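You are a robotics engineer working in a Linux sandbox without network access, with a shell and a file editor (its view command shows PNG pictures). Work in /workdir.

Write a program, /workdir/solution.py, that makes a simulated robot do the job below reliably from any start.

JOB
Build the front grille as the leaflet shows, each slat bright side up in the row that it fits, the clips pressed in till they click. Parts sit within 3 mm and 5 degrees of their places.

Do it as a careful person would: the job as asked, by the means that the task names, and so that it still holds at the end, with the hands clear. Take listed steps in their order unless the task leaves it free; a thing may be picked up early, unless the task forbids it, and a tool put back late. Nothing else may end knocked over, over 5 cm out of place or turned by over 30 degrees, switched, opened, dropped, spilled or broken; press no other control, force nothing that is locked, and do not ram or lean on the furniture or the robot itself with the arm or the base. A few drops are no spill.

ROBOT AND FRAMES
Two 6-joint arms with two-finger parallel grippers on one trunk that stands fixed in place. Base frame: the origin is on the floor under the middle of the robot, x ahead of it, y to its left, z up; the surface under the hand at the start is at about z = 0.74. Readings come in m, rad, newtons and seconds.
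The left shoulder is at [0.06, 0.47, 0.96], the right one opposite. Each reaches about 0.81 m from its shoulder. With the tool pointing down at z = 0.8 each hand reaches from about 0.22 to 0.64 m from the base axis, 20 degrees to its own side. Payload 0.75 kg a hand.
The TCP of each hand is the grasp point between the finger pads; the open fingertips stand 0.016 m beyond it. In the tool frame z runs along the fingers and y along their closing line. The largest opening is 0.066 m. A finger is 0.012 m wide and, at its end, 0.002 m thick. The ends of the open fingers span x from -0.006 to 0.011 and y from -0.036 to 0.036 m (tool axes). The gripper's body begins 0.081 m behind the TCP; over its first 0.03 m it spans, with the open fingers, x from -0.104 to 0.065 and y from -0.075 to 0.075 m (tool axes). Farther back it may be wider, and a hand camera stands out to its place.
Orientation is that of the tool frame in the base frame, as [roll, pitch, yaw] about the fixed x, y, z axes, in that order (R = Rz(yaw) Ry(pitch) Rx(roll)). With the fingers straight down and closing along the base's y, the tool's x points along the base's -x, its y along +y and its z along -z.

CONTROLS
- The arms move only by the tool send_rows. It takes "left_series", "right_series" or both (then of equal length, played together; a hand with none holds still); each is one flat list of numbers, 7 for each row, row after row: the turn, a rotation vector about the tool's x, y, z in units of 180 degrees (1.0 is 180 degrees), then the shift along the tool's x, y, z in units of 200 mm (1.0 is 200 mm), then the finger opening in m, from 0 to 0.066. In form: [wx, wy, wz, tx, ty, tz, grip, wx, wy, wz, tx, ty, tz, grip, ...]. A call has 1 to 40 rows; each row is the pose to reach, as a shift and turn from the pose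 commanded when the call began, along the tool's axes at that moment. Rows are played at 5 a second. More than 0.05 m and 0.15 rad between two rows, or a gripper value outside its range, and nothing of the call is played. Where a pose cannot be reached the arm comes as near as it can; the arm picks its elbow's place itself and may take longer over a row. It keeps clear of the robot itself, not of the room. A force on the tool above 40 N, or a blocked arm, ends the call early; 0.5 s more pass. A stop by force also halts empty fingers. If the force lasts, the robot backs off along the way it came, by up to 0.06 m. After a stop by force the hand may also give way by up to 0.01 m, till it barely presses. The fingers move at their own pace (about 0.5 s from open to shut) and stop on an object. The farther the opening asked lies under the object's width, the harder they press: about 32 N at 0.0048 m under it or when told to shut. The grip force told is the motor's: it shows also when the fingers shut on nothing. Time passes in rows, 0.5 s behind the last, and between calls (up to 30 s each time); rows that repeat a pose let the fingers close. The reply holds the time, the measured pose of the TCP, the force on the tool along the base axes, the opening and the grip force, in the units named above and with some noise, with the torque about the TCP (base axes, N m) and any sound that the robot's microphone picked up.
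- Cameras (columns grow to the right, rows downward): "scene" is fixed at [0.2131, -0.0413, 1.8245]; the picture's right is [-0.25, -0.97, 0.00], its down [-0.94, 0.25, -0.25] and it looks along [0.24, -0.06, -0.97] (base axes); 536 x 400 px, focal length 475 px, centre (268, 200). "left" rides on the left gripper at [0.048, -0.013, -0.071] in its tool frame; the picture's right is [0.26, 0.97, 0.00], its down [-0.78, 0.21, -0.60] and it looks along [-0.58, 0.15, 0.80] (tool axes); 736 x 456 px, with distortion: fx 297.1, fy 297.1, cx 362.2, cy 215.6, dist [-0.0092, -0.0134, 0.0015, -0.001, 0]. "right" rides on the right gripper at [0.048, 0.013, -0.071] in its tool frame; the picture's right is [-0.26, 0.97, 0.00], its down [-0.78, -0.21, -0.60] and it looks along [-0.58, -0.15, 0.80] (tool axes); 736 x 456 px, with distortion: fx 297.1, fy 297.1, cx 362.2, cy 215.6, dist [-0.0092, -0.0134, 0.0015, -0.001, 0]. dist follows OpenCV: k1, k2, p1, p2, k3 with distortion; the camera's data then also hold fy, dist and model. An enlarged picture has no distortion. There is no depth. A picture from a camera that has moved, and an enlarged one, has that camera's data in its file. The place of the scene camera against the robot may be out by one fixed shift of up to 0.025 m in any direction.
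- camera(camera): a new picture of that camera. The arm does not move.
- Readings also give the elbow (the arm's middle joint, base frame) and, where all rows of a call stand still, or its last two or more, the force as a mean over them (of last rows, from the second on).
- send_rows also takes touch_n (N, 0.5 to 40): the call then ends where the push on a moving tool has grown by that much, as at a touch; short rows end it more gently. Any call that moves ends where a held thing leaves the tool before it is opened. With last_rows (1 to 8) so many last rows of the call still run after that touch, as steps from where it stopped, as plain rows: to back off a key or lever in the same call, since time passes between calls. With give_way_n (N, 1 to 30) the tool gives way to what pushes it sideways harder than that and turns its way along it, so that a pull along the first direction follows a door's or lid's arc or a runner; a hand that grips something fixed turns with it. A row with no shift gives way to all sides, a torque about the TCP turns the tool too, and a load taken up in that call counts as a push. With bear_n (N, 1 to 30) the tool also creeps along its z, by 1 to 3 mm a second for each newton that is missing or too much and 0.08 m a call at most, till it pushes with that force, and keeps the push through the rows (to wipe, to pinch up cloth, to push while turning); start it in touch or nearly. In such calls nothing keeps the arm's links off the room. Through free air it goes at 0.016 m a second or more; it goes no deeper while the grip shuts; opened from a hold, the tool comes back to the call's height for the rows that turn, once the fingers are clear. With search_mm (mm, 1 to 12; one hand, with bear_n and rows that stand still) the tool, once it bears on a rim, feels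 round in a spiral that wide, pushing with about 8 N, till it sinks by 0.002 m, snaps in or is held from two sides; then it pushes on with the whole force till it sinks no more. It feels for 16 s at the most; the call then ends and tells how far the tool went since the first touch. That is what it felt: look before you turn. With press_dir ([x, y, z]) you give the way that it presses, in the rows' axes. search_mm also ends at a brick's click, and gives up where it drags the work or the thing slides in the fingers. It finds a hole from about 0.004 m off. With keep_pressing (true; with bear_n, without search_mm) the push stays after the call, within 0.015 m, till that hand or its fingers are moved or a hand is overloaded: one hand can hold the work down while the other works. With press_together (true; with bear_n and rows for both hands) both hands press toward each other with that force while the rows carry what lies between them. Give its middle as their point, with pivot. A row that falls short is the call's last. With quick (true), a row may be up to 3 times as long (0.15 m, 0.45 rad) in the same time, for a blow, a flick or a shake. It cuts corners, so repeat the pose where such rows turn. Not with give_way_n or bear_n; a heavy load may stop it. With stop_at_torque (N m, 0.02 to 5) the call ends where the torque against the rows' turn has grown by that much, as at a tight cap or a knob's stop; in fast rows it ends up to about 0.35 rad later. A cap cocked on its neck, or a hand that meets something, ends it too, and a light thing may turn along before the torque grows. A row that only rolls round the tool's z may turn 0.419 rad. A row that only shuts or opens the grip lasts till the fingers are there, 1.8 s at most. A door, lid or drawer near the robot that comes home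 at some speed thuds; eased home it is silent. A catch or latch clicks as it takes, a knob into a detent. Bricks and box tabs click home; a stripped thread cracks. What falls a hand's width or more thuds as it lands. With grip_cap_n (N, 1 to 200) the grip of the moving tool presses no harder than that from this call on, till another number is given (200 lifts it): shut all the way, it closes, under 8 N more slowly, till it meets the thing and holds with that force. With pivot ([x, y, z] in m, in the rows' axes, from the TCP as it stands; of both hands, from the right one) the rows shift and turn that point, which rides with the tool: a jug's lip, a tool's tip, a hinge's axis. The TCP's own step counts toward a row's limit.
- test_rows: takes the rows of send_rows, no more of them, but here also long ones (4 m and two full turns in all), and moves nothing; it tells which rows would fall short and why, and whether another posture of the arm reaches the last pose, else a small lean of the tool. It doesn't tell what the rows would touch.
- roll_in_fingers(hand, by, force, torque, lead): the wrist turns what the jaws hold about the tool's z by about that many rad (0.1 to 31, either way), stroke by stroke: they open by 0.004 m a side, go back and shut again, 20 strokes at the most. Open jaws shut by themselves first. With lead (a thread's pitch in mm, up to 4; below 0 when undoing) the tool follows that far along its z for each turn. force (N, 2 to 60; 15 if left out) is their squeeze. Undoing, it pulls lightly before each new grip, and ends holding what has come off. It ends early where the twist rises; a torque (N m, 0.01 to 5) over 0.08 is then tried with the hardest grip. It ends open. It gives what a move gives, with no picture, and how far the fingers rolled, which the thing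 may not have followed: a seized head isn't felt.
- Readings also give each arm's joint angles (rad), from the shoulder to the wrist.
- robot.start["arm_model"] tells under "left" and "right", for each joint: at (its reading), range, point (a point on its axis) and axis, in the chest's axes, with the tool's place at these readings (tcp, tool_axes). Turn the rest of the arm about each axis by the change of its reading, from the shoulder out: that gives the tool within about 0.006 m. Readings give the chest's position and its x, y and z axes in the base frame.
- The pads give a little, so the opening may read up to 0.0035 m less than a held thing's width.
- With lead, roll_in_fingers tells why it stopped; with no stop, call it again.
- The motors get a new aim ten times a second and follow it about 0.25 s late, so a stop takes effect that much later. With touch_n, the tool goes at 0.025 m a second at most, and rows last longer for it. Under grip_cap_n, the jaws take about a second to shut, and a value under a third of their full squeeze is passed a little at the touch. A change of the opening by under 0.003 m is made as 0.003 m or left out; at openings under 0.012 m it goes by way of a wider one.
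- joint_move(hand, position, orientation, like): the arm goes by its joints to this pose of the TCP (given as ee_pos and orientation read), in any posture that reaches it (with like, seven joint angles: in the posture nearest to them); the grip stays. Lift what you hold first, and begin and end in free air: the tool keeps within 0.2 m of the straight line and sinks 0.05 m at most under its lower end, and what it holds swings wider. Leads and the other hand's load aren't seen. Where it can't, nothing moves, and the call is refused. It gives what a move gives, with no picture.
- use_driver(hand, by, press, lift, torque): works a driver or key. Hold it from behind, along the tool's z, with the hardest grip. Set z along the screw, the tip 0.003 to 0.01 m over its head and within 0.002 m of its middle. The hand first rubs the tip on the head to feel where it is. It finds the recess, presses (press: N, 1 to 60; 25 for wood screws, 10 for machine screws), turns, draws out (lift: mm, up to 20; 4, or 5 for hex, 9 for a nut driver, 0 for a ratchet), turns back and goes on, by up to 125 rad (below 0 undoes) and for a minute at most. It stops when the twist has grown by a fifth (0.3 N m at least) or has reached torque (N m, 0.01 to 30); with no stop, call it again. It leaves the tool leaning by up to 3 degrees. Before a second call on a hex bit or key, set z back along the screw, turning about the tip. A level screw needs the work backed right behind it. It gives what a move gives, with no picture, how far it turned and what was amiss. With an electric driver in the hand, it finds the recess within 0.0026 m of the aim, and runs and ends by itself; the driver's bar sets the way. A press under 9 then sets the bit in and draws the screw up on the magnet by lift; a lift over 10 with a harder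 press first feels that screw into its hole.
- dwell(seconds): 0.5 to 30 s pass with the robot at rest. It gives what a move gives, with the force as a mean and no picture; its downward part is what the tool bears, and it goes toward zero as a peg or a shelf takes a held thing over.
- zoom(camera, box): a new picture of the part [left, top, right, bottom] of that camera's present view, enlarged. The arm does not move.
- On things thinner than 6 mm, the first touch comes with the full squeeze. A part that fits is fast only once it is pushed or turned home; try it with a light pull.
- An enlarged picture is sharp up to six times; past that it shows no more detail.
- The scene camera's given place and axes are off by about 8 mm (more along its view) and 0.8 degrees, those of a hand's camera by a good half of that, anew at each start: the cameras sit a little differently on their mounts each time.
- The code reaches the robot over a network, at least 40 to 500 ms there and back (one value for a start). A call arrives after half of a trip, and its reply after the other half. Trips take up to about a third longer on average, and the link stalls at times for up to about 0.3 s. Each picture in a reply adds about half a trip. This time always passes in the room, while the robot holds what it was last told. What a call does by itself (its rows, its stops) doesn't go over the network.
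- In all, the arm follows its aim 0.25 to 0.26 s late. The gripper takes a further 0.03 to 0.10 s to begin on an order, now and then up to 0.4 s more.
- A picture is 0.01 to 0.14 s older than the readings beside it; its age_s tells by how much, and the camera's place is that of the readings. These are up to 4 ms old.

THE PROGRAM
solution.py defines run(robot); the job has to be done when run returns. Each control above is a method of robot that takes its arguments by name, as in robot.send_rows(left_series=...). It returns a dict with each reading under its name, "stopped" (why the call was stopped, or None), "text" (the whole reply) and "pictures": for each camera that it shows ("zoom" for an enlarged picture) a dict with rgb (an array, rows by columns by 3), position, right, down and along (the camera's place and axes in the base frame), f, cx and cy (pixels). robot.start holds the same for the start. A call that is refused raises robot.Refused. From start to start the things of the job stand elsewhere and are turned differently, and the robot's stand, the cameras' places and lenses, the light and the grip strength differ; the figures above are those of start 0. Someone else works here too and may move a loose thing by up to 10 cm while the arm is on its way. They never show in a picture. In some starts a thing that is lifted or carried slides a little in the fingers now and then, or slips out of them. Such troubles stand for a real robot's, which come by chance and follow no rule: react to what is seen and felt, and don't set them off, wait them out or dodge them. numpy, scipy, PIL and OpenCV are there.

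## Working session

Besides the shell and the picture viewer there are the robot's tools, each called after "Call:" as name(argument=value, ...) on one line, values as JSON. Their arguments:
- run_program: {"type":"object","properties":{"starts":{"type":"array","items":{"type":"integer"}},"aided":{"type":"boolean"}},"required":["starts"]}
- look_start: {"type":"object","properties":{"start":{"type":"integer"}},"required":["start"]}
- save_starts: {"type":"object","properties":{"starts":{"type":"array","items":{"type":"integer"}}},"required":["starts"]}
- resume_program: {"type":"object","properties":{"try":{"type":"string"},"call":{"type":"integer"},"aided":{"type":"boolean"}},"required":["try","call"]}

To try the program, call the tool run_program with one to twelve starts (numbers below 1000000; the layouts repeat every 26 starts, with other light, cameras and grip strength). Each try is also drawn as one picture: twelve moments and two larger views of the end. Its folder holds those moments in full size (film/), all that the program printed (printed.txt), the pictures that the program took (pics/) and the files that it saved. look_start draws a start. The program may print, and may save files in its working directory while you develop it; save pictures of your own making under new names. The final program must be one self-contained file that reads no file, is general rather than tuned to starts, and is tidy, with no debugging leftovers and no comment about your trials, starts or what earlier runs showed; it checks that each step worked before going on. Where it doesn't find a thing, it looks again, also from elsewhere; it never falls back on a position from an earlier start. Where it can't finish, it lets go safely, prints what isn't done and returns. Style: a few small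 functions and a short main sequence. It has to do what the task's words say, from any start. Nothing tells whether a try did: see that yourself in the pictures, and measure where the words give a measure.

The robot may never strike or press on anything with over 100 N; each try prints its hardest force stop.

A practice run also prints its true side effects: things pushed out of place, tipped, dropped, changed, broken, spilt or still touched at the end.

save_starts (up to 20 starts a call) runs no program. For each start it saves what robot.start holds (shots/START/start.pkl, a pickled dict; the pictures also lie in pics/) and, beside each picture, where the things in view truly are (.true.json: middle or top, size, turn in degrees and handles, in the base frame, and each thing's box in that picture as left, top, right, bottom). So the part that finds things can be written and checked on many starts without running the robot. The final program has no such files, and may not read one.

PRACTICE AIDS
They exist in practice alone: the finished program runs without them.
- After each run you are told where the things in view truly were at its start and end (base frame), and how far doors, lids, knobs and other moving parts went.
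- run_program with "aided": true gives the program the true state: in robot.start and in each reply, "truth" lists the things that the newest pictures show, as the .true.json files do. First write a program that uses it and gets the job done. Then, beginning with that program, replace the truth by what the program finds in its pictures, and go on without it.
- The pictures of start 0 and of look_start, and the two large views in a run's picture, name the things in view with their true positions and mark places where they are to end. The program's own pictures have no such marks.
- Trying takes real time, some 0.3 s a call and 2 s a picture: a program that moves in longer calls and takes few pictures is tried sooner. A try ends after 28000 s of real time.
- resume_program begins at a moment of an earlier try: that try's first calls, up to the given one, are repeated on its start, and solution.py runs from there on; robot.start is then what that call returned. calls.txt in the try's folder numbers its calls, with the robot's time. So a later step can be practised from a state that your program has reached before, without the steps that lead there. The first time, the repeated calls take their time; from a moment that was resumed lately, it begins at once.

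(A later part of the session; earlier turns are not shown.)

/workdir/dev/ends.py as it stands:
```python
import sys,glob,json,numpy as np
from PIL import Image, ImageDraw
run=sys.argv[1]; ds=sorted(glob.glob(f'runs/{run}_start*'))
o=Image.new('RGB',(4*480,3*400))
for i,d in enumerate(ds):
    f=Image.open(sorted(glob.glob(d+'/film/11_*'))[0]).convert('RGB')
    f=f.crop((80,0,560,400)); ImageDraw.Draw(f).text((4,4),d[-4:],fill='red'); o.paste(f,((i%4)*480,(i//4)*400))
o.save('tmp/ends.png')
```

View /workdir/tmp/ends.png

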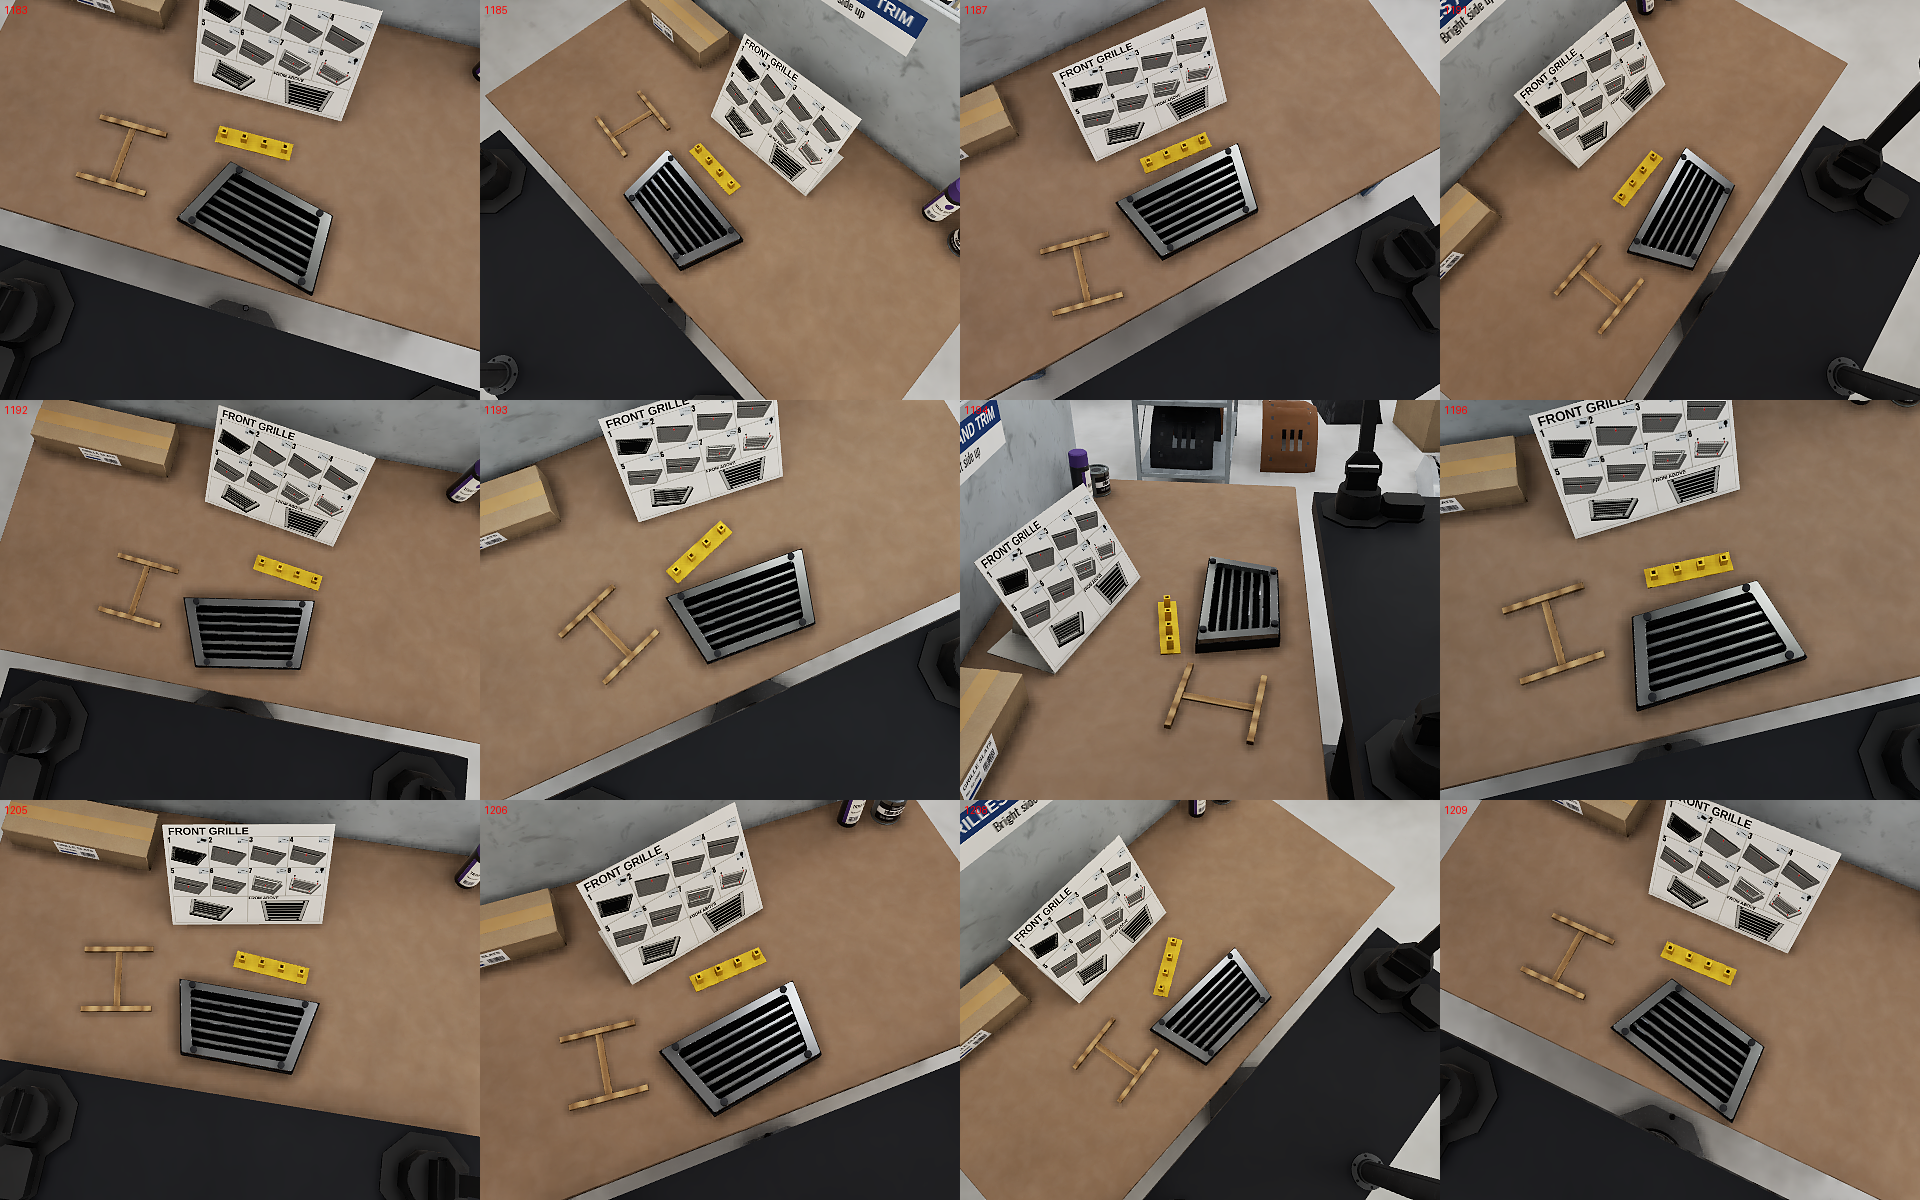

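Call:
run_program(starts=[1212,1214,1215,1216,1221,1223,1225,1226,1228,1230,1233,1236])

```text
start 1212: the program ran to its end; ended at 2659 s after 1141 calls; force stops 0; side effects: none; picture: runs/093_start1212/film.png
truly, at the start (base frame, m): grille frame middle [0.448, -0.169, 0.755], turned -92.0 degrees; shortest grille slat middle [0.437, 0.116, 0.76], turned -2.0 degrees; short grille slat middle [0.481, 0.297, 0.748], turned 7.0 degrees; medium grille slat middle [0.436, 0.076, 0.76], turned -2.0 degrees; long grille slat middle [0.439, 0.156, 0.76], turned -2.0 degrees; longest grille slat middle [0.44, 0.196, 0.76], turned -2.0 degrees; grille surround middle [0.498, -0.497, 0.747], turned 178.0 degrees; push clip middle [0.609, -0.032, 0.747], turned -141.0 degrees; push clip middle [0.633, -0.188, 0.752], turned -177.0 degrees; push clip middle [0.616, -0.265, 0.766], turned -103.0 degrees; push clip middle [0.604, -0.319, 0.766], turned -103.0 degrees; slat rest middle [0.439, 0.156, 0.746], turned -2.0 degrees; clip stand middle [0.623, -0.238, 0.757], turned -103.0 degrees
truly, at the end (base frame, m): grille frame middle [0.443, -0.171, 0.755], turned -92.0 degrees; shortest grille slat middle [0.389, -0.169, 0.756], turned 88.0 degrees; short grille slat middle [0.417, -0.171, 0.756], turned 88.0 degrees; medium grille slat middle [0.444, -0.17, 0.756], turned -92.0 degrees; long grille slat middle [0.471, -0.171, 0.756], turned -92.0 degrees; longest grille slat middle [0.498, -0.173, 0.756], turned 88.0 degrees; grille surround middle [0.443, -0.171, 0.772], turned -92.0 degrees; push clip middle [0.533, -0.022, 0.771], turned -22.0 degrees; push clip middle [0.355, -0.283, 0.771], turned 154.0 degrees; push clip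 middle [0.524, -0.325, 0.771], turned 26.0 degrees; push clip middle [0.362, -0.054, 0.771], turned -91.0 degrees
Setback: the fingers did not get hold of the part
Setback: the right arm did not arrive: stopped in row 15 (right hand): the held thing left the tool; the commanded pose is now the measured one

start 1214: the program ran to its end; ended at 1904 s after 911 calls; force stops 0; side effects: none; picture: runs/093_start1214/film.png
truly, at the start (base frame, m): grille frame middle [0.398, 0.045, 0.755], turned -88.0 degrees; shortest grille slat middle [0.433, 0.332, 0.76], turned 7.0 degrees; short grille slat middle [0.418, 0.451, 0.76], turned 7.0 degrees; medium grille slat middle [0.531, 0.276, 0.745], turned -175.0 degrees; long grille slat middle [0.428, 0.372, 0.76], turned 7.0 degrees; longest grille slat middle [0.423, 0.411, 0.76], turned 7.0 degrees; grille surround middle [0.479, -0.412, 0.747], turned -10.0 degrees; push clip middle [0.572, 0.074, 0.752], turned -23.0 degrees; push clip middle [0.573, 0.038, 0.766], turned -78.0 degrees; push clip middle [0.585, 0.004, 0.752], turned -153.0 degrees; push clip middle [0.595, -0.07, 0.766], turned -78.0 degrees; slat rest middle [0.428, 0.372, 0.746], turned 7.0 degrees; clip stand middle [0.578, 0.011, 0.757], turned -78.0 degrees
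truly, at the end (base frame, m): grille frame middle [0.4, 0.044, 0.755], turned -89.0 degrees; shortest grille slat middle [0.346, 0.043, 0.756], turned -89.0 degrees; short grille slat middle [0.373, 0.044, 0.756], turned -89.0 degrees; medium grille slat middle [0.4, 0.043, 0.756], turned -89.0 degrees; long grille slat middle [0.427, 0.045, 0.756], turned -89.0 degrees; longest grille slat middle [0.454, 0.045, 0.756], turned -89.0 degrees; grille surround middle [0.4, 0.044, 0.772], turned -89.0 degrees; push clip middle [0.482, 0.197, 0.771], turned 144.0 degrees; push clip middle [0.317, -0.072, 0.771], turned -100.0 degrees; push clip middle [0.313, 0.156, 0.771], turned 125.0 degrees; push clip middle [0.488, -0.106, 0.771], turned -77.0 degrees

start 1215: the program ran to its end; ended at 1997 s after 906 calls; force stops 0; side effects: none; picture: runs/093_start1215/film.png
truly, at the start (base frame, m): grille frame middle [0.395, -0.036, 0.755], turned -88.0 degrees; shortest grille slat middle [0.416, 0.271, 0.76], turned -4.0 degrees; short grille slat middle [0.425, 0.391, 0.76], turned -4.0 degrees; medium grille slat middle [0.413, 0.231, 0.76], turned -4.0 degrees; long grille slat middle [0.419, 0.311, 0.76], turned -4.0 degrees; longest grille slat middle [0.422, 0.351, 0.76], turned -4.0 degrees; grille surround middle [0.454, -0.472, 0.747], turned -135.0 degrees; push clip middle [0.579, 0.095, 0.752], turned 100.0 degrees; push clip middle [0.589, 0.031, 0.766], turned -69.0 degrees; push clip middle [0.609, -0.02, 0.766], turned -69.0 degrees; push clip middle [0.629, -0.071, 0.766], turned -69.0 degrees; slat rest middle [0.419, 0.311, 0.746], turned -4.0 degrees; clip stand middle [0.599, 0.006, 0.757], turned -69.0 degrees
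truly, at the end (base frame, m): grille frame middle [0.396, -0.04, 0.755], turned -87.0 degrees; shortest grille slat middle [0.342, -0.042, 0.756], turned -87.0 degrees; short grille slat middle [0.369, -0.041, 0.756], turned -87.0 degrees; medium grille slat middle [0.397, -0.041, 0.756], turned -87.0 degrees; long grille slat middle [0.423, -0.038, 0.756], turned 93.0 degrees; longest grille slat middle [0.45, -0.037, 0.756], turned 93.0 degrees; grille surround middle [0.396, -0.04, 0.772], turned -87.0 degrees; push clip middle [0.317, -0.159, 0.771], turned -124.0 degrees; push clip middle [0.473, 0.115, 0.771], turned -84.0 degrees; push clip middle [0.489, -0.188, 0.771], turned -20.0 degrees; push clip middle [0.306, 0.07, 0.771], turned -37.0 degrees
Setback: the fingers did not get hold of the part

start 1216: the program ran to its end; ended at 2236 s after 975 calls; force stops 0; side effects: none; picture: runs/093_start1216/film.png
truly, at the start (base frame, m): grille frame middle [0.416, -0.095, 0.755], turned -88.0 degrees; shortest grille slat middle [0.444, 0.191, 0.76], turned -12.0 degrees; short grille slat middle [0.537, 0.348, 0.748], turned 15.0 degrees; medium grille slat middle [0.436, 0.152, 0.76], turned -12.0 degrees; long grille slat middle [0.452, 0.231, 0.76], turned -12.0 degrees; longest grille slat middle [0.461, 0.27, 0.76], turned -12.0 degrees; grille surround middle [0.545, -0.483, 0.747], turned 156.0 degrees; push clip middle [0.602, 0.044, 0.747], turned 148.0 degrees; push clip middle [0.646, -0.113, 0.752], turned 76.0 degrees; push clip middle [0.616, -0.201, 0.752], turned 48.0 degrees; push clip middle [0.619, -0.253, 0.766], turned -103.0 degrees; slat rest middle [0.452, 0.231, 0.746], turned -12.0 degrees
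truly, at the end (base frame, m): grille frame middle [0.42, -0.102, 0.755], turned -87.0 degrees; shortest grille slat middle [0.366, -0.104, 0.756], turned -87.0 degrees; short grille slat middle [0.393, -0.103, 0.756], turned -87.0 degrees; medium grille slat middle [0.42, -0.102, 0.756], turned -87.0 degrees; long grille slat middle [0.447, -0.1, 0.756], turned -87.0 degrees; longest grille slat middle [0.473, -0.1, 0.756], turned 93.0 degrees; grille surround middle [0.42, -0.102, 0.772], turned -87.0 degrees; push clip middle [0.341, -0.22, 0.771], turned 132.0 degrees; push clip middle [0.497, 0.054, 0.771], turned -10.0 degrees; push clip middle [0.512, -0.249, 0.771], turned -155.0 degrees; push clip middle [0.329, 0.008, 0.771], turned -55.0 degrees

start 1221: the program ran to its end; ended at 1927 s after 913 calls; force stops 0; side effects: none; picture: runs/093_start1221/film.png
truly, at the start (base frame, m): grille frame middle [0.415, 0.0, 0.755], turned -95.0 degrees; shortest grille slat middle [0.451, 0.328, 0.76], turned -7.0 degrees; short grille slat middle [0.465, 0.447, 0.76], turned -7.0 degrees; medium grille slat middle [0.446, 0.288, 0.76], turned -7.0 degrees; long grille slat middle [0.456, 0.367, 0.76], turned -7.0 degrees; longest grille slat middle [0.46, 0.407, 0.76], turned -7.0 degrees; grille surround middle [0.541, -0.427, 0.747], turned 168.0 degrees; push clip middle [0.543, 0.104, 0.747], turned -71.0 degrees; push clip middle [0.584, 0.035, 0.752], turned 20.0 degrees; push clip middle [0.58, -0.063, 0.766], turned -85.0 degrees; push clip middle [0.599, -0.195, 0.747], turned 76.0 degrees; slat rest middle [0.456, 0.367, 0.746], turned -7.0 degrees; clip stand middle [0.578, -0.035, 0.757], turned -85.0 degrees
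truly, at the end (base frame, m): grille frame middle [0.417, -0.006, 0.755], turned -94.0 degrees; shortest grille slat middle [0.363, -0.001, 0.756], turned -94.0 degrees; short grille slat middle [0.39, -0.004, 0.756], turned -94.0 degrees; medium grille slat middle [0.416, -0.005, 0.756], turned -94.0 degrees; long grille slat middle [0.444, -0.007, 0.756], turned -94.0 degrees; longest grille slat middle [0.47, -0.009, 0.756], turned 86.0 degrees; grille surround middle [0.417, -0.006, 0.772], turned -94.0 degrees; push clip middle [0.513, 0.139, 0.771], turned -119.0 degrees; push clip middle [0.49, -0.163, 0.771], turned -147.0 degrees; push clip middle [0.323, -0.113, 0.771], turned -58.0 degrees; push clip middle [0.34, 0.114, 0.771], turned -98.0 degrees

start 1223: the program ran to its end; ended at 1956 s after 826 calls; force stops 0; side effects: none; picture: runs/093_start1223/film.png
truly, at the start (base frame, m): grille frame middle [0.411, -0.13, 0.755], turned -92.0 degrees; shortest grille slat middle [0.44, 0.135, 0.76], turned 0.0 degrees; short grille slat middle [0.456, 0.309, 0.748], turned -174.0 degrees; medium grille slat middle [0.44, 0.095, 0.76], turned 0.0 degrees; long grille slat middle [0.44, 0.175, 0.76], turned 0.0 degrees; longest grille slat middle [0.44, 0.215, 0.76], turned 0.0 degrees; grille surround middle [0.466, -0.547, 0.747], turned -94.0 degrees; push clip middle [0.565, 0.005, 0.766], turned -89.0 degrees; push clip middle [0.569, -0.068, 0.752], turned 176.0 degrees; push clip middle [0.566, -0.105, 0.766], turned -89.0 degrees; push clip middle [0.637, -0.248, 0.747], turned 51.0 degrees; slat rest middle [0.44, 0.175, 0.746], turned 0.0 degrees; clip stand middle [0.566, -0.077, 0.757], turned -89.0 degrees
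truly, at the end (base frame, m): grille frame middle [0.412, -0.133, 0.755], turned -92.0 degrees; shortest grille slat middle [0.359, -0.13, 0.756], turned -92.0 degrees; short grille slat middle [0.386, -0.132, 0.756], turned -92.0 degrees; medium grille slat middle [0.413, -0.132, 0.756], turned -92.0 degrees; long grille slat middle [0.44, -0.134, 0.756], turned 88.0 degrees; longest grille slat middle [0.466, -0.135, 0.756], turned 88.0 degrees; grille surround middle [0.412, -0.133, 0.772], turned -92.0 degrees; push clip middle [0.502, 0.016, 0.771], turned -91.0 degrees; push clip middle [0.324, -0.244, 0.771], turned -70.0 degrees; push clip middle [0.331, -0.016, 0.771], turned -53.0 degrees; push clip middle [0.493, -0.287, 0.771], turned -138.0 degrees

start 1225: the program ran to its end; ended at 2008 s after 943 calls; force stops 0; side effects: none; picture: runs/093_start1225/film.png
truly, at the start (base frame, m): grille frame middle [0.438, -0.104, 0.755], turned -99.0 degrees; shortest grille slat middle [0.49, 0.185, 0.76], turned 0.0 degrees; short grille slat middle [0.489, 0.404, 0.748], turned 26.0 degrees; medium grille slat middle [0.49, 0.145, 0.76], turned 0.0 degrees; long grille slat middle [0.49, 0.225, 0.76], turned 0.0 degrees; longest grille slat middle [0.49, 0.265, 0.76], turned 0.0 degrees; grille surround middle [0.575, -0.546, 0.747], turned -11.0 degrees; push clip middle [0.64, 0.028, 0.747], turned -10.0 degrees; push clip middle [0.617, -0.162, 0.766], turned -82.0 degrees; push clip middle [0.598, -0.204, 0.75], turned -129.0 degrees; push clip middle [0.616, -0.273, 0.752], turned 54.0 degrees; clip stand middle [0.621, -0.189, 0.757], turned -82.0 degrees; slat rest middle [0.49, 0.225, 0.746], turned 0.0 degrees
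truly, at the end (base frame, m): grille frame middle [0.438, -0.107, 0.755], turned -99.0 degrees; shortest grille slat middle [0.385, -0.097, 0.756], turned -99.0 degrees; short grille slat middle [0.412, -0.102, 0.756], turned 81.0 degrees; medium grille slat middle [0.438, -0.107, 0.756], turned -99.0 degrees; long grille slat middle [0.465, -0.11, 0.756], turned -99.0 degrees; longest grille slat middle [0.491, -0.116, 0.756], turned 81.0 degrees; grille surround middle [0.438, -0.107, 0.772], turned -99.0 degrees; push clip middle [0.372, 0.02, 0.771], turned -24.0 degrees; push clip middle [0.498, -0.27, 0.771], turned -93.0 degrees; push clip middle [0.336, -0.206, 0.771], turned 56.0 degrees; push clip middle [0.546, 0.03, 0.771], turned -174.0 degrees

start 1226: the program ran to its end; ended at 1827 s after 886 calls; force stops 0; side effects: none; picture: runs/093_start1226/film.png
truly, at the start (base frame, m): grille frame middle [0.392, -0.134, 0.755], turned -89.0 degrees; shortest grille slat middle [0.443, 0.145, 0.76], turned -4.0 degrees; short grille slat middle [0.527, 0.285, 0.748], turned 160.0 degrees; medium grille slat middle [0.44, 0.105, 0.76], turned -4.0 degrees; long grille slat middle [0.446, 0.185, 0.76], turned -4.0 degrees; longest grille slat middle [0.449, 0.225, 0.76], turned -4.0 degrees; grille surround middle [0.517, -0.565, 0.747], turned -147.0 degrees; push clip middle [0.622, 0.029, 0.747], turned 145.0 degrees; push clip middle [0.583, -0.112, 0.752], turned 171.0 degrees; push clip middle [0.569, -0.145, 0.766], turned -108.0 degrees; push clip middle [0.592, -0.261, 0.747], turned 133.0 degrees; slat rest middle [0.446, 0.185, 0.746], turned -4.0 degrees; clip stand middle [0.577, -0.119, 0.757], turned -108.0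 degrees
truly, at the end (base frame, m): grille frame middle [0.394, -0.135, 0.755], turned -89.0 degrees; shortest grille slat middle [0.34, -0.135, 0.756], turned -89.0 degrees; short grille slat middle [0.367, -0.135, 0.756], turned 91.0 degrees; medium grille slat middle [0.394, -0.134, 0.756], turned -89.0 degrees; long grille slat middle [0.421, -0.133, 0.756], turned -89.0 degrees; longest grille slat middle [0.448, -0.134, 0.756], turned 91.0 degrees; grille surround middle [0.394, -0.135, 0.772], turned -89.0 degrees; push clip middle [0.482, -0.284, 0.771], turned 106.0 degrees; push clip middle [0.311, -0.251, 0.771], turned 107.0 degrees; push clip middle [0.306, -0.022, 0.771], turned -77.0 degrees; push clip middle [0.476, 0.019, 0.771], turned -45.0 degrees

start 1228: the program ran to its end; ended at 2052 s after 920 calls; force stops 0; side effects: none; picture: runs/093_start1228/film.png
truly, at the start (base frame, m): grille frame middle [0.446, -0.086, 0.755], turned -85.0 degrees; shortest grille slat middle [0.414, 0.229, 0.76], turned -4.0 degrees; short grille slat middle [0.422, 0.349, 0.76], turned -4.0 degrees; medium grille slat middle [0.411, 0.189, 0.76], turned -4.0 degrees; long grille slat middle [0.417, 0.269, 0.76], turned -4.0 degrees; longest grille slat middle [0.42, 0.309, 0.76], turned -4.0 degrees; grille surround middle [0.485, -0.438, 0.747], turned 178.0 degrees; push clip middle [0.604, 0.002, 0.749], turned -23.0 degrees; push clip middle [0.62, -0.073, 0.766], turned -90.0 degrees; push clip middle [0.585, -0.238, 0.747], turned 178.0 degrees; push clip middle [0.623, -0.264, 0.747], turned 164.0 degrees; slat rest middle [0.417, 0.269, 0.746], turned -4.0 degrees; clip stand middle [0.62, -0.1, 0.757], turned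 -90.0 degrees
truly, at the end (base frame, m): grille frame middle [0.447, -0.087, 0.755], turned -84.0 degrees; shortest grille slat middle [0.393, -0.092, 0.756], turned 96.0 degrees; short grille slat middle [0.42, -0.09, 0.756], turned 96.0 degrees; medium grille slat middle [0.447, -0.087, 0.756], turned 96.0 degrees; long grille slat middle [0.473, -0.085, 0.756], turned 96.0 degrees; longest grille slat middle [0.5, -0.081, 0.756], turned 96.0 degrees; grille surround middle [0.447, -0.087, 0.772], turned -84.0 degrees; push clip middle [0.547, -0.23, 0.771], turned -103.0 degrees; push clip middle [0.351, 0.018, 0.771], turned -54.0 degrees; push clip middle [0.374, -0.209, 0.771], turned 56.0 degrees; push clip middle [0.516, 0.072, 0.771], turned -149.0 degrees

start 1230: the program ran to its end; ended at 2438 s after 1023 calls; force stops 0; side effects: none; picture: runs/093_start1230/film.png
truly, at the start (base frame, m): grille frame middle [0.417, -0.087, 0.755], turned -84.0 degrees; shortest grille slat middle [0.522, 0.175, 0.76], turned 178.0 degrees; short grille slat middle [0.47, 0.396, 0.748], turned -27.0 degrees; medium grille slat middle [0.441, 0.151, 0.76], turned -1.0 degrees; long grille slat middle [0.442, 0.231, 0.76], turned -1.0 degrees; longest grille slat middle [0.442, 0.271, 0.76], turned -1.0 degrees; grille surround middle [0.648, -0.423, 0.747], turned 0.0 degrees; push clip middle [0.576, 0.012, 0.747], turned -93.0 degrees; push clip middle [0.636, -0.114, 0.752], turned -70.0 degrees; push clip middle [0.637, -0.136, 0.752], turned -18.0 degrees; push clip middle [0.625, -0.21, 0.752], turned 63.0 degrees; slat rest middle [0.442, 0.231, 0.746], turned -1.0 degrees; clip stand middle [0.644, -0.122, 0.757],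 turned -92.0 degrees; leaflet middle [0.816, -0.047, 0.873], turned -87.0 degrees
truly, at the end (base frame, m): grille frame middle [0.419, -0.093, 0.755], turned -82.0 degrees; shortest grille slat middle [0.366, -0.1, 0.756], turned 98.0 degrees; short grille slat middle [0.392, -0.096, 0.756], turned 98.0 degrees; medium grille slat middle [0.419, -0.092, 0.756], turned -82.0 degrees; long grille slat middle [0.446, -0.089, 0.756], turned 98.0 degrees; longest grille slat middle [0.472, -0.085, 0.756], turned 98.0 degrees; grille surround middle [0.419, -0.093, 0.772], turned -82.0 degrees; push clip middle [0.32, 0.009, 0.771], turned 31.0 degrees; push clip middle [0.35, -0.217, 0.771], turned -63.0 degrees; push clip middle [0.523, -0.232, 0.771], turned -112.0 degrees; push clip middle [0.483, 0.069, 0.771], turned -162.0 degrees
Setback: the fingers did not get hold of the part
Setback: the fingers did not get hold of the part

start 1233: the program ran to its end; ended at 1880 s after 898 calls; force stops 0; side effects: none; picture: runs/093_start1233/film.png
truly, at the start (base frame, m): grille frame middle [0.405, -0.167, 0.755], turned -95.0 degrees; shortest grille slat middle [0.448, 0.176, 0.76], turned -15.0 degrees; short grille slat middle [0.48, 0.292, 0.76], turned -15.0 degrees; medium grille slat middle [0.438, 0.137, 0.76], turned -15.0 degrees; long grille slat middle [0.459, 0.214, 0.76], turned -15.0 degrees; longest grille slat middle [0.469, 0.253, 0.76], turned -15.0 degrees; grille surround middle [0.554, -0.559, 0.747], turned 6.0 degrees; push clip middle [0.569, -0.054, 0.747], turned -52.0 degrees; push clip middle [0.605, -0.174, 0.752], turned 130.0 degrees; push clip middle [0.604, -0.229, 0.766], turned -77.0 degrees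; push clip middle [0.631, -0.259, 0.752], turned 130.0 degrees; slat rest middle [0.459, 0.214, 0.746], turned -15.0 degrees; clip stand middle [0.598, -0.203, 0.757], turned -77.0 degrees
truly, at the end (base frame, m): grille frame middle [0.405, -0.166, 0.755], turned -95.0 degrees; shortest grille slat middle [0.351, -0.161, 0.756], turned -95.0 degrees; short grille slat middle [0.378, -0.164, 0.756], turned 85.0 degrees; medium grille slat middle [0.405, -0.166, 0.756], turned -95.0 degrees; long grille slat middle [0.432, -0.168, 0.756], turned -95.0 degrees; longest grille slat middle [0.459, -0.172, 0.756], turned -95.0 degrees; grille surround middle [0.405, -0.166, 0.772], turned -95.0 degrees; push clip middle [0.331, -0.045, 0.771], turned -68.0 degrees; push clip middle [0.31, -0.272, 0.771], turned -32.0 degrees; push clip middle [0.475, -0.325, 0.771], turned 169.0 degrees
Setback: the clip is askew in the fingers

start 1236: the program ran to its end; ended at 6705 s after 3108 calls; force stops 0; side effects: gr clip3 on the floor; picture: runs/093_start1236/film.png
truly, at the start (base frame, m): grille frame middle [0.401, -0.049, 0.755], turned -85.0 degrees; shortest grille slat middle [0.461, 0.257, 0.76], turned 1.0 degrees; short grille slat middle [0.484, 0.445, 0.748], turned -19.0 degrees; medium grille slat middle [0.476, 0.215, 0.76], turned -176.0 degrees; long grille slat middle [0.46, 0.297, 0.76], turned 1.0 degrees; longest grille slat middle [0.536, 0.328, 0.76], turned 179.0 degrees; grille surround middle [0.381, -0.495, 0.747], turned 74.0 degrees; push clip middle [0.592, 0.118, 0.747], turned 68.0 degrees; push clip middle [0.583, -0.041, 0.752], turned -175.0 degrees; push clip middle [0.638, -0.118, 0.752], turned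 93.0 degrees; push clip middle [0.646, -0.165, 0.766], turned -66.0 degrees; clip stand middle [0.612, -0.09, 0.757], turned -66.0 degrees; slat rest middle [0.46, 0.297, 0.746], turned 1.0 degrees
truly, at the end (base frame, m): grille frame middle [0.405, -0.059, 0.755], turned -84.0 degrees; shortest grille slat middle [0.351, -0.064, 0.756], turned -84.0 degrees; short grille slat middle [0.378, -0.061, 0.756], turned -84.0 degrees; medium grille slat middle [0.405, -0.059, 0.756], turned -84.0 degrees; long grille slat middle [0.432, -0.056, 0.756], turned 96.0 degrees; longest grille slat middle [0.459, -0.053, 0.756], turned 96.0 degrees; grille surround middle [0.406, -0.059, 0.772], turned -84.0 degrees; push clip middle [0.506, -0.201, 0.771], turned 170.0 degrees; push clip middle [0.309, 0.046, 0.771], turned 142.0 degrees; push clip middle [0.474, 0.1, 0.771], turned -67.0 degrees
Setback: the right arm did not arrive: stopped in row 19 (right hand): the held thing left the tool; the commanded pose is now the measured one
Setback: no clip is to be seen
Setback: no clip is to be seen
Setback: no clip is to be seen
Setback: no clip is to be seen
Setback: no clip is to be seen
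Setback: no clip is to be seen
Setback: no clip is to be seen
Setback: no clip is to be seen
Setback: no clip is to be seen
Setback: no clip is to be seen
Not done: clip 4
```

```bash
cd /workdir && python3 dev/ends.py 093 && cat runs/093_start1236/printed.txt | head -20; grep -n "left the tool" runs/093_start1236/calls.txt | head; head -c 600 runs/093_start1236/calls.txt; ls runs/093_start1236 runs/093_start1236/film; ls runs/093_start1236/pics | wc -l; ls src dev
```

```text
Setback: the right arm did not arrive: stopped in row 19 (right hand): the held thing left the tool; the commanded pose is now the measured one
Setback: no clip is to be seen
Setback: no clip is to be seen
Setback: no clip is to be seen
Setback: no clip is to be seen
Setback: no clip is to be seen
Setback: no clip is to be seen
Setback: no clip is to be seen
Setback: no clip is to be seen
Setback: no clip is to be seen
Setback: no clip is to be seen
Not done: clip 4
1 3.5 s joint_move
2 6.8 s joint_move
3 7.0 s zoom
4 7.2 s zoom
5 7.3 s zoom
6 7.5 s zoom
7 20.2 s send_rows
8 21.0 s send_rows
9 22.1 s send_rows
10 22.2 s camera
11 25.1 s send_rows
12 26.1 s send_rows
13 26.2 s camera
14 29.7 s send_rows
15 30.8 s send_rows
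16 30.9 s camera
17 33.2 s send_rows
18 34.2 s send_rows
19 34.3 s camera
20 38.6 s send_rows
21 39.6 s send_rows
22 39.7 s camera
23 44.1 s send_rows
24 45.1 s send_rows
25 45.4 s camera
26 47.2 s send_rows
27 48.3 s send_rows
28 48.4 s camera
29 50.4 s send_rows
30 51.5 s send_rows
31 51.6 s camera
32 58.7 s send_rows
33 59.7 s send_roruns/093_start1236:
calls.txt
film
film.png
pics
printed.txt
solution.py

runs/093_start1236/film:
00_0s.png
01_125s.png
02_269s.png
03_650s.png
04_1122s.png
05_1719s.png
06_2349s.png
07_3210s.png
08_3947s.png
09_4860s.png
10_5680s.png
11_6705s.png
1782
dev:
aims.py
base0.py
c1.py
c2.py
c3.py
c4.py
c5.py
c6.py
c7.py
cal.pkl
cal2.pkl
cal3.pkl
cam0.py
cl.py
d32.pkl
drops.py
e1.py
e2.py
e3.py
e4.py
e5.py
e6.py
e7.py
e8.py
e9.py
ed.py
ends.py
far.sh
final.py
fing0.py
h1.py
h2.py
hard0.pkl
hard1.pkl
j1.py
j2.py
j3.py
j4.py
j4_a.pkl
j4_b.pkl
j5.py
j6.py
kin0.py
kin1.py
kin2.py
lat0.py
lg.sh
lib.py
loc0.py
m1.py
m10.py
m11.py
m12.py
m13.py
m14.py
m15.py
m16.py
m17.py
m18.py
m19.py
m2.py
m20.py
m21.py
m22.py
m23.py
m24.py
m25.py
m26.py
m27.py
m28.py
m29.py
m3.py
m30.py
m31.py
m32.py
m33.py
m34.py
m35.py
m36.py
m37.py
m38.py
m39.py
m4.py
m40.py
m41.py
m42.py
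m43.py
m44.py
m45.py
m46.py
m47.py
m48.py
m49.py
m5.py
m50.py
m51.py
m6.py
m7.py
m70.py
m71.py
m72.py
m73.py
m74.py
m75.py
m76.py
m8.py
m9.py
m90.py
m91.py
mkres.py
n1.pkl
n1.py
n10.py
n11.py
n12.py
n13.py
n14.py
n2.py
n3.py
n4.py
n5.py
n6.pkl
n6.py
n7.py
n8.pkl
n8.py
n9.py
p1.py
p2.py
p3.py
p4.py
p5.py
p6.py
plat.py
q1.py
q10.py
q11.py
q2.py
q3.py
q4.py
q5.py
q6.py
q7.py
q8.py
q9.py
r1.py
r2.py
r3.py
r4.py
r5.py
real.py
s0.py
s1.py
s10.py
s2.py
s3.py
s4.py
s5.py
s6.py
s7.py
s8.py
s9.py
sm.py
sync.py
t1.py
t2.py
t3.py
u.py
v1.py
v2.py
vp.py
vp2.py
vp3.py

src:
a_geometry.py
b_view.py
c_arm.py
d_calibrate.py
e_parts.py
f_bench.py
g_plan.py
h_hands.py
i_job.py
x_clips.py
x_creep.py
x_dev.py
x_drop.py
x_far.py
x_full.py
x_hand.py
x_jam.py
x_last.py
x_look.py
x_noise.py
x_once.py
x_rec.py
x_rec1.py
x_rep.py
x_res.py
x_scene.py
x_setup.py
x_side.py
x_slat.py
x_sq.py
x_sur.py
x_survey.py
x_wig.py
```

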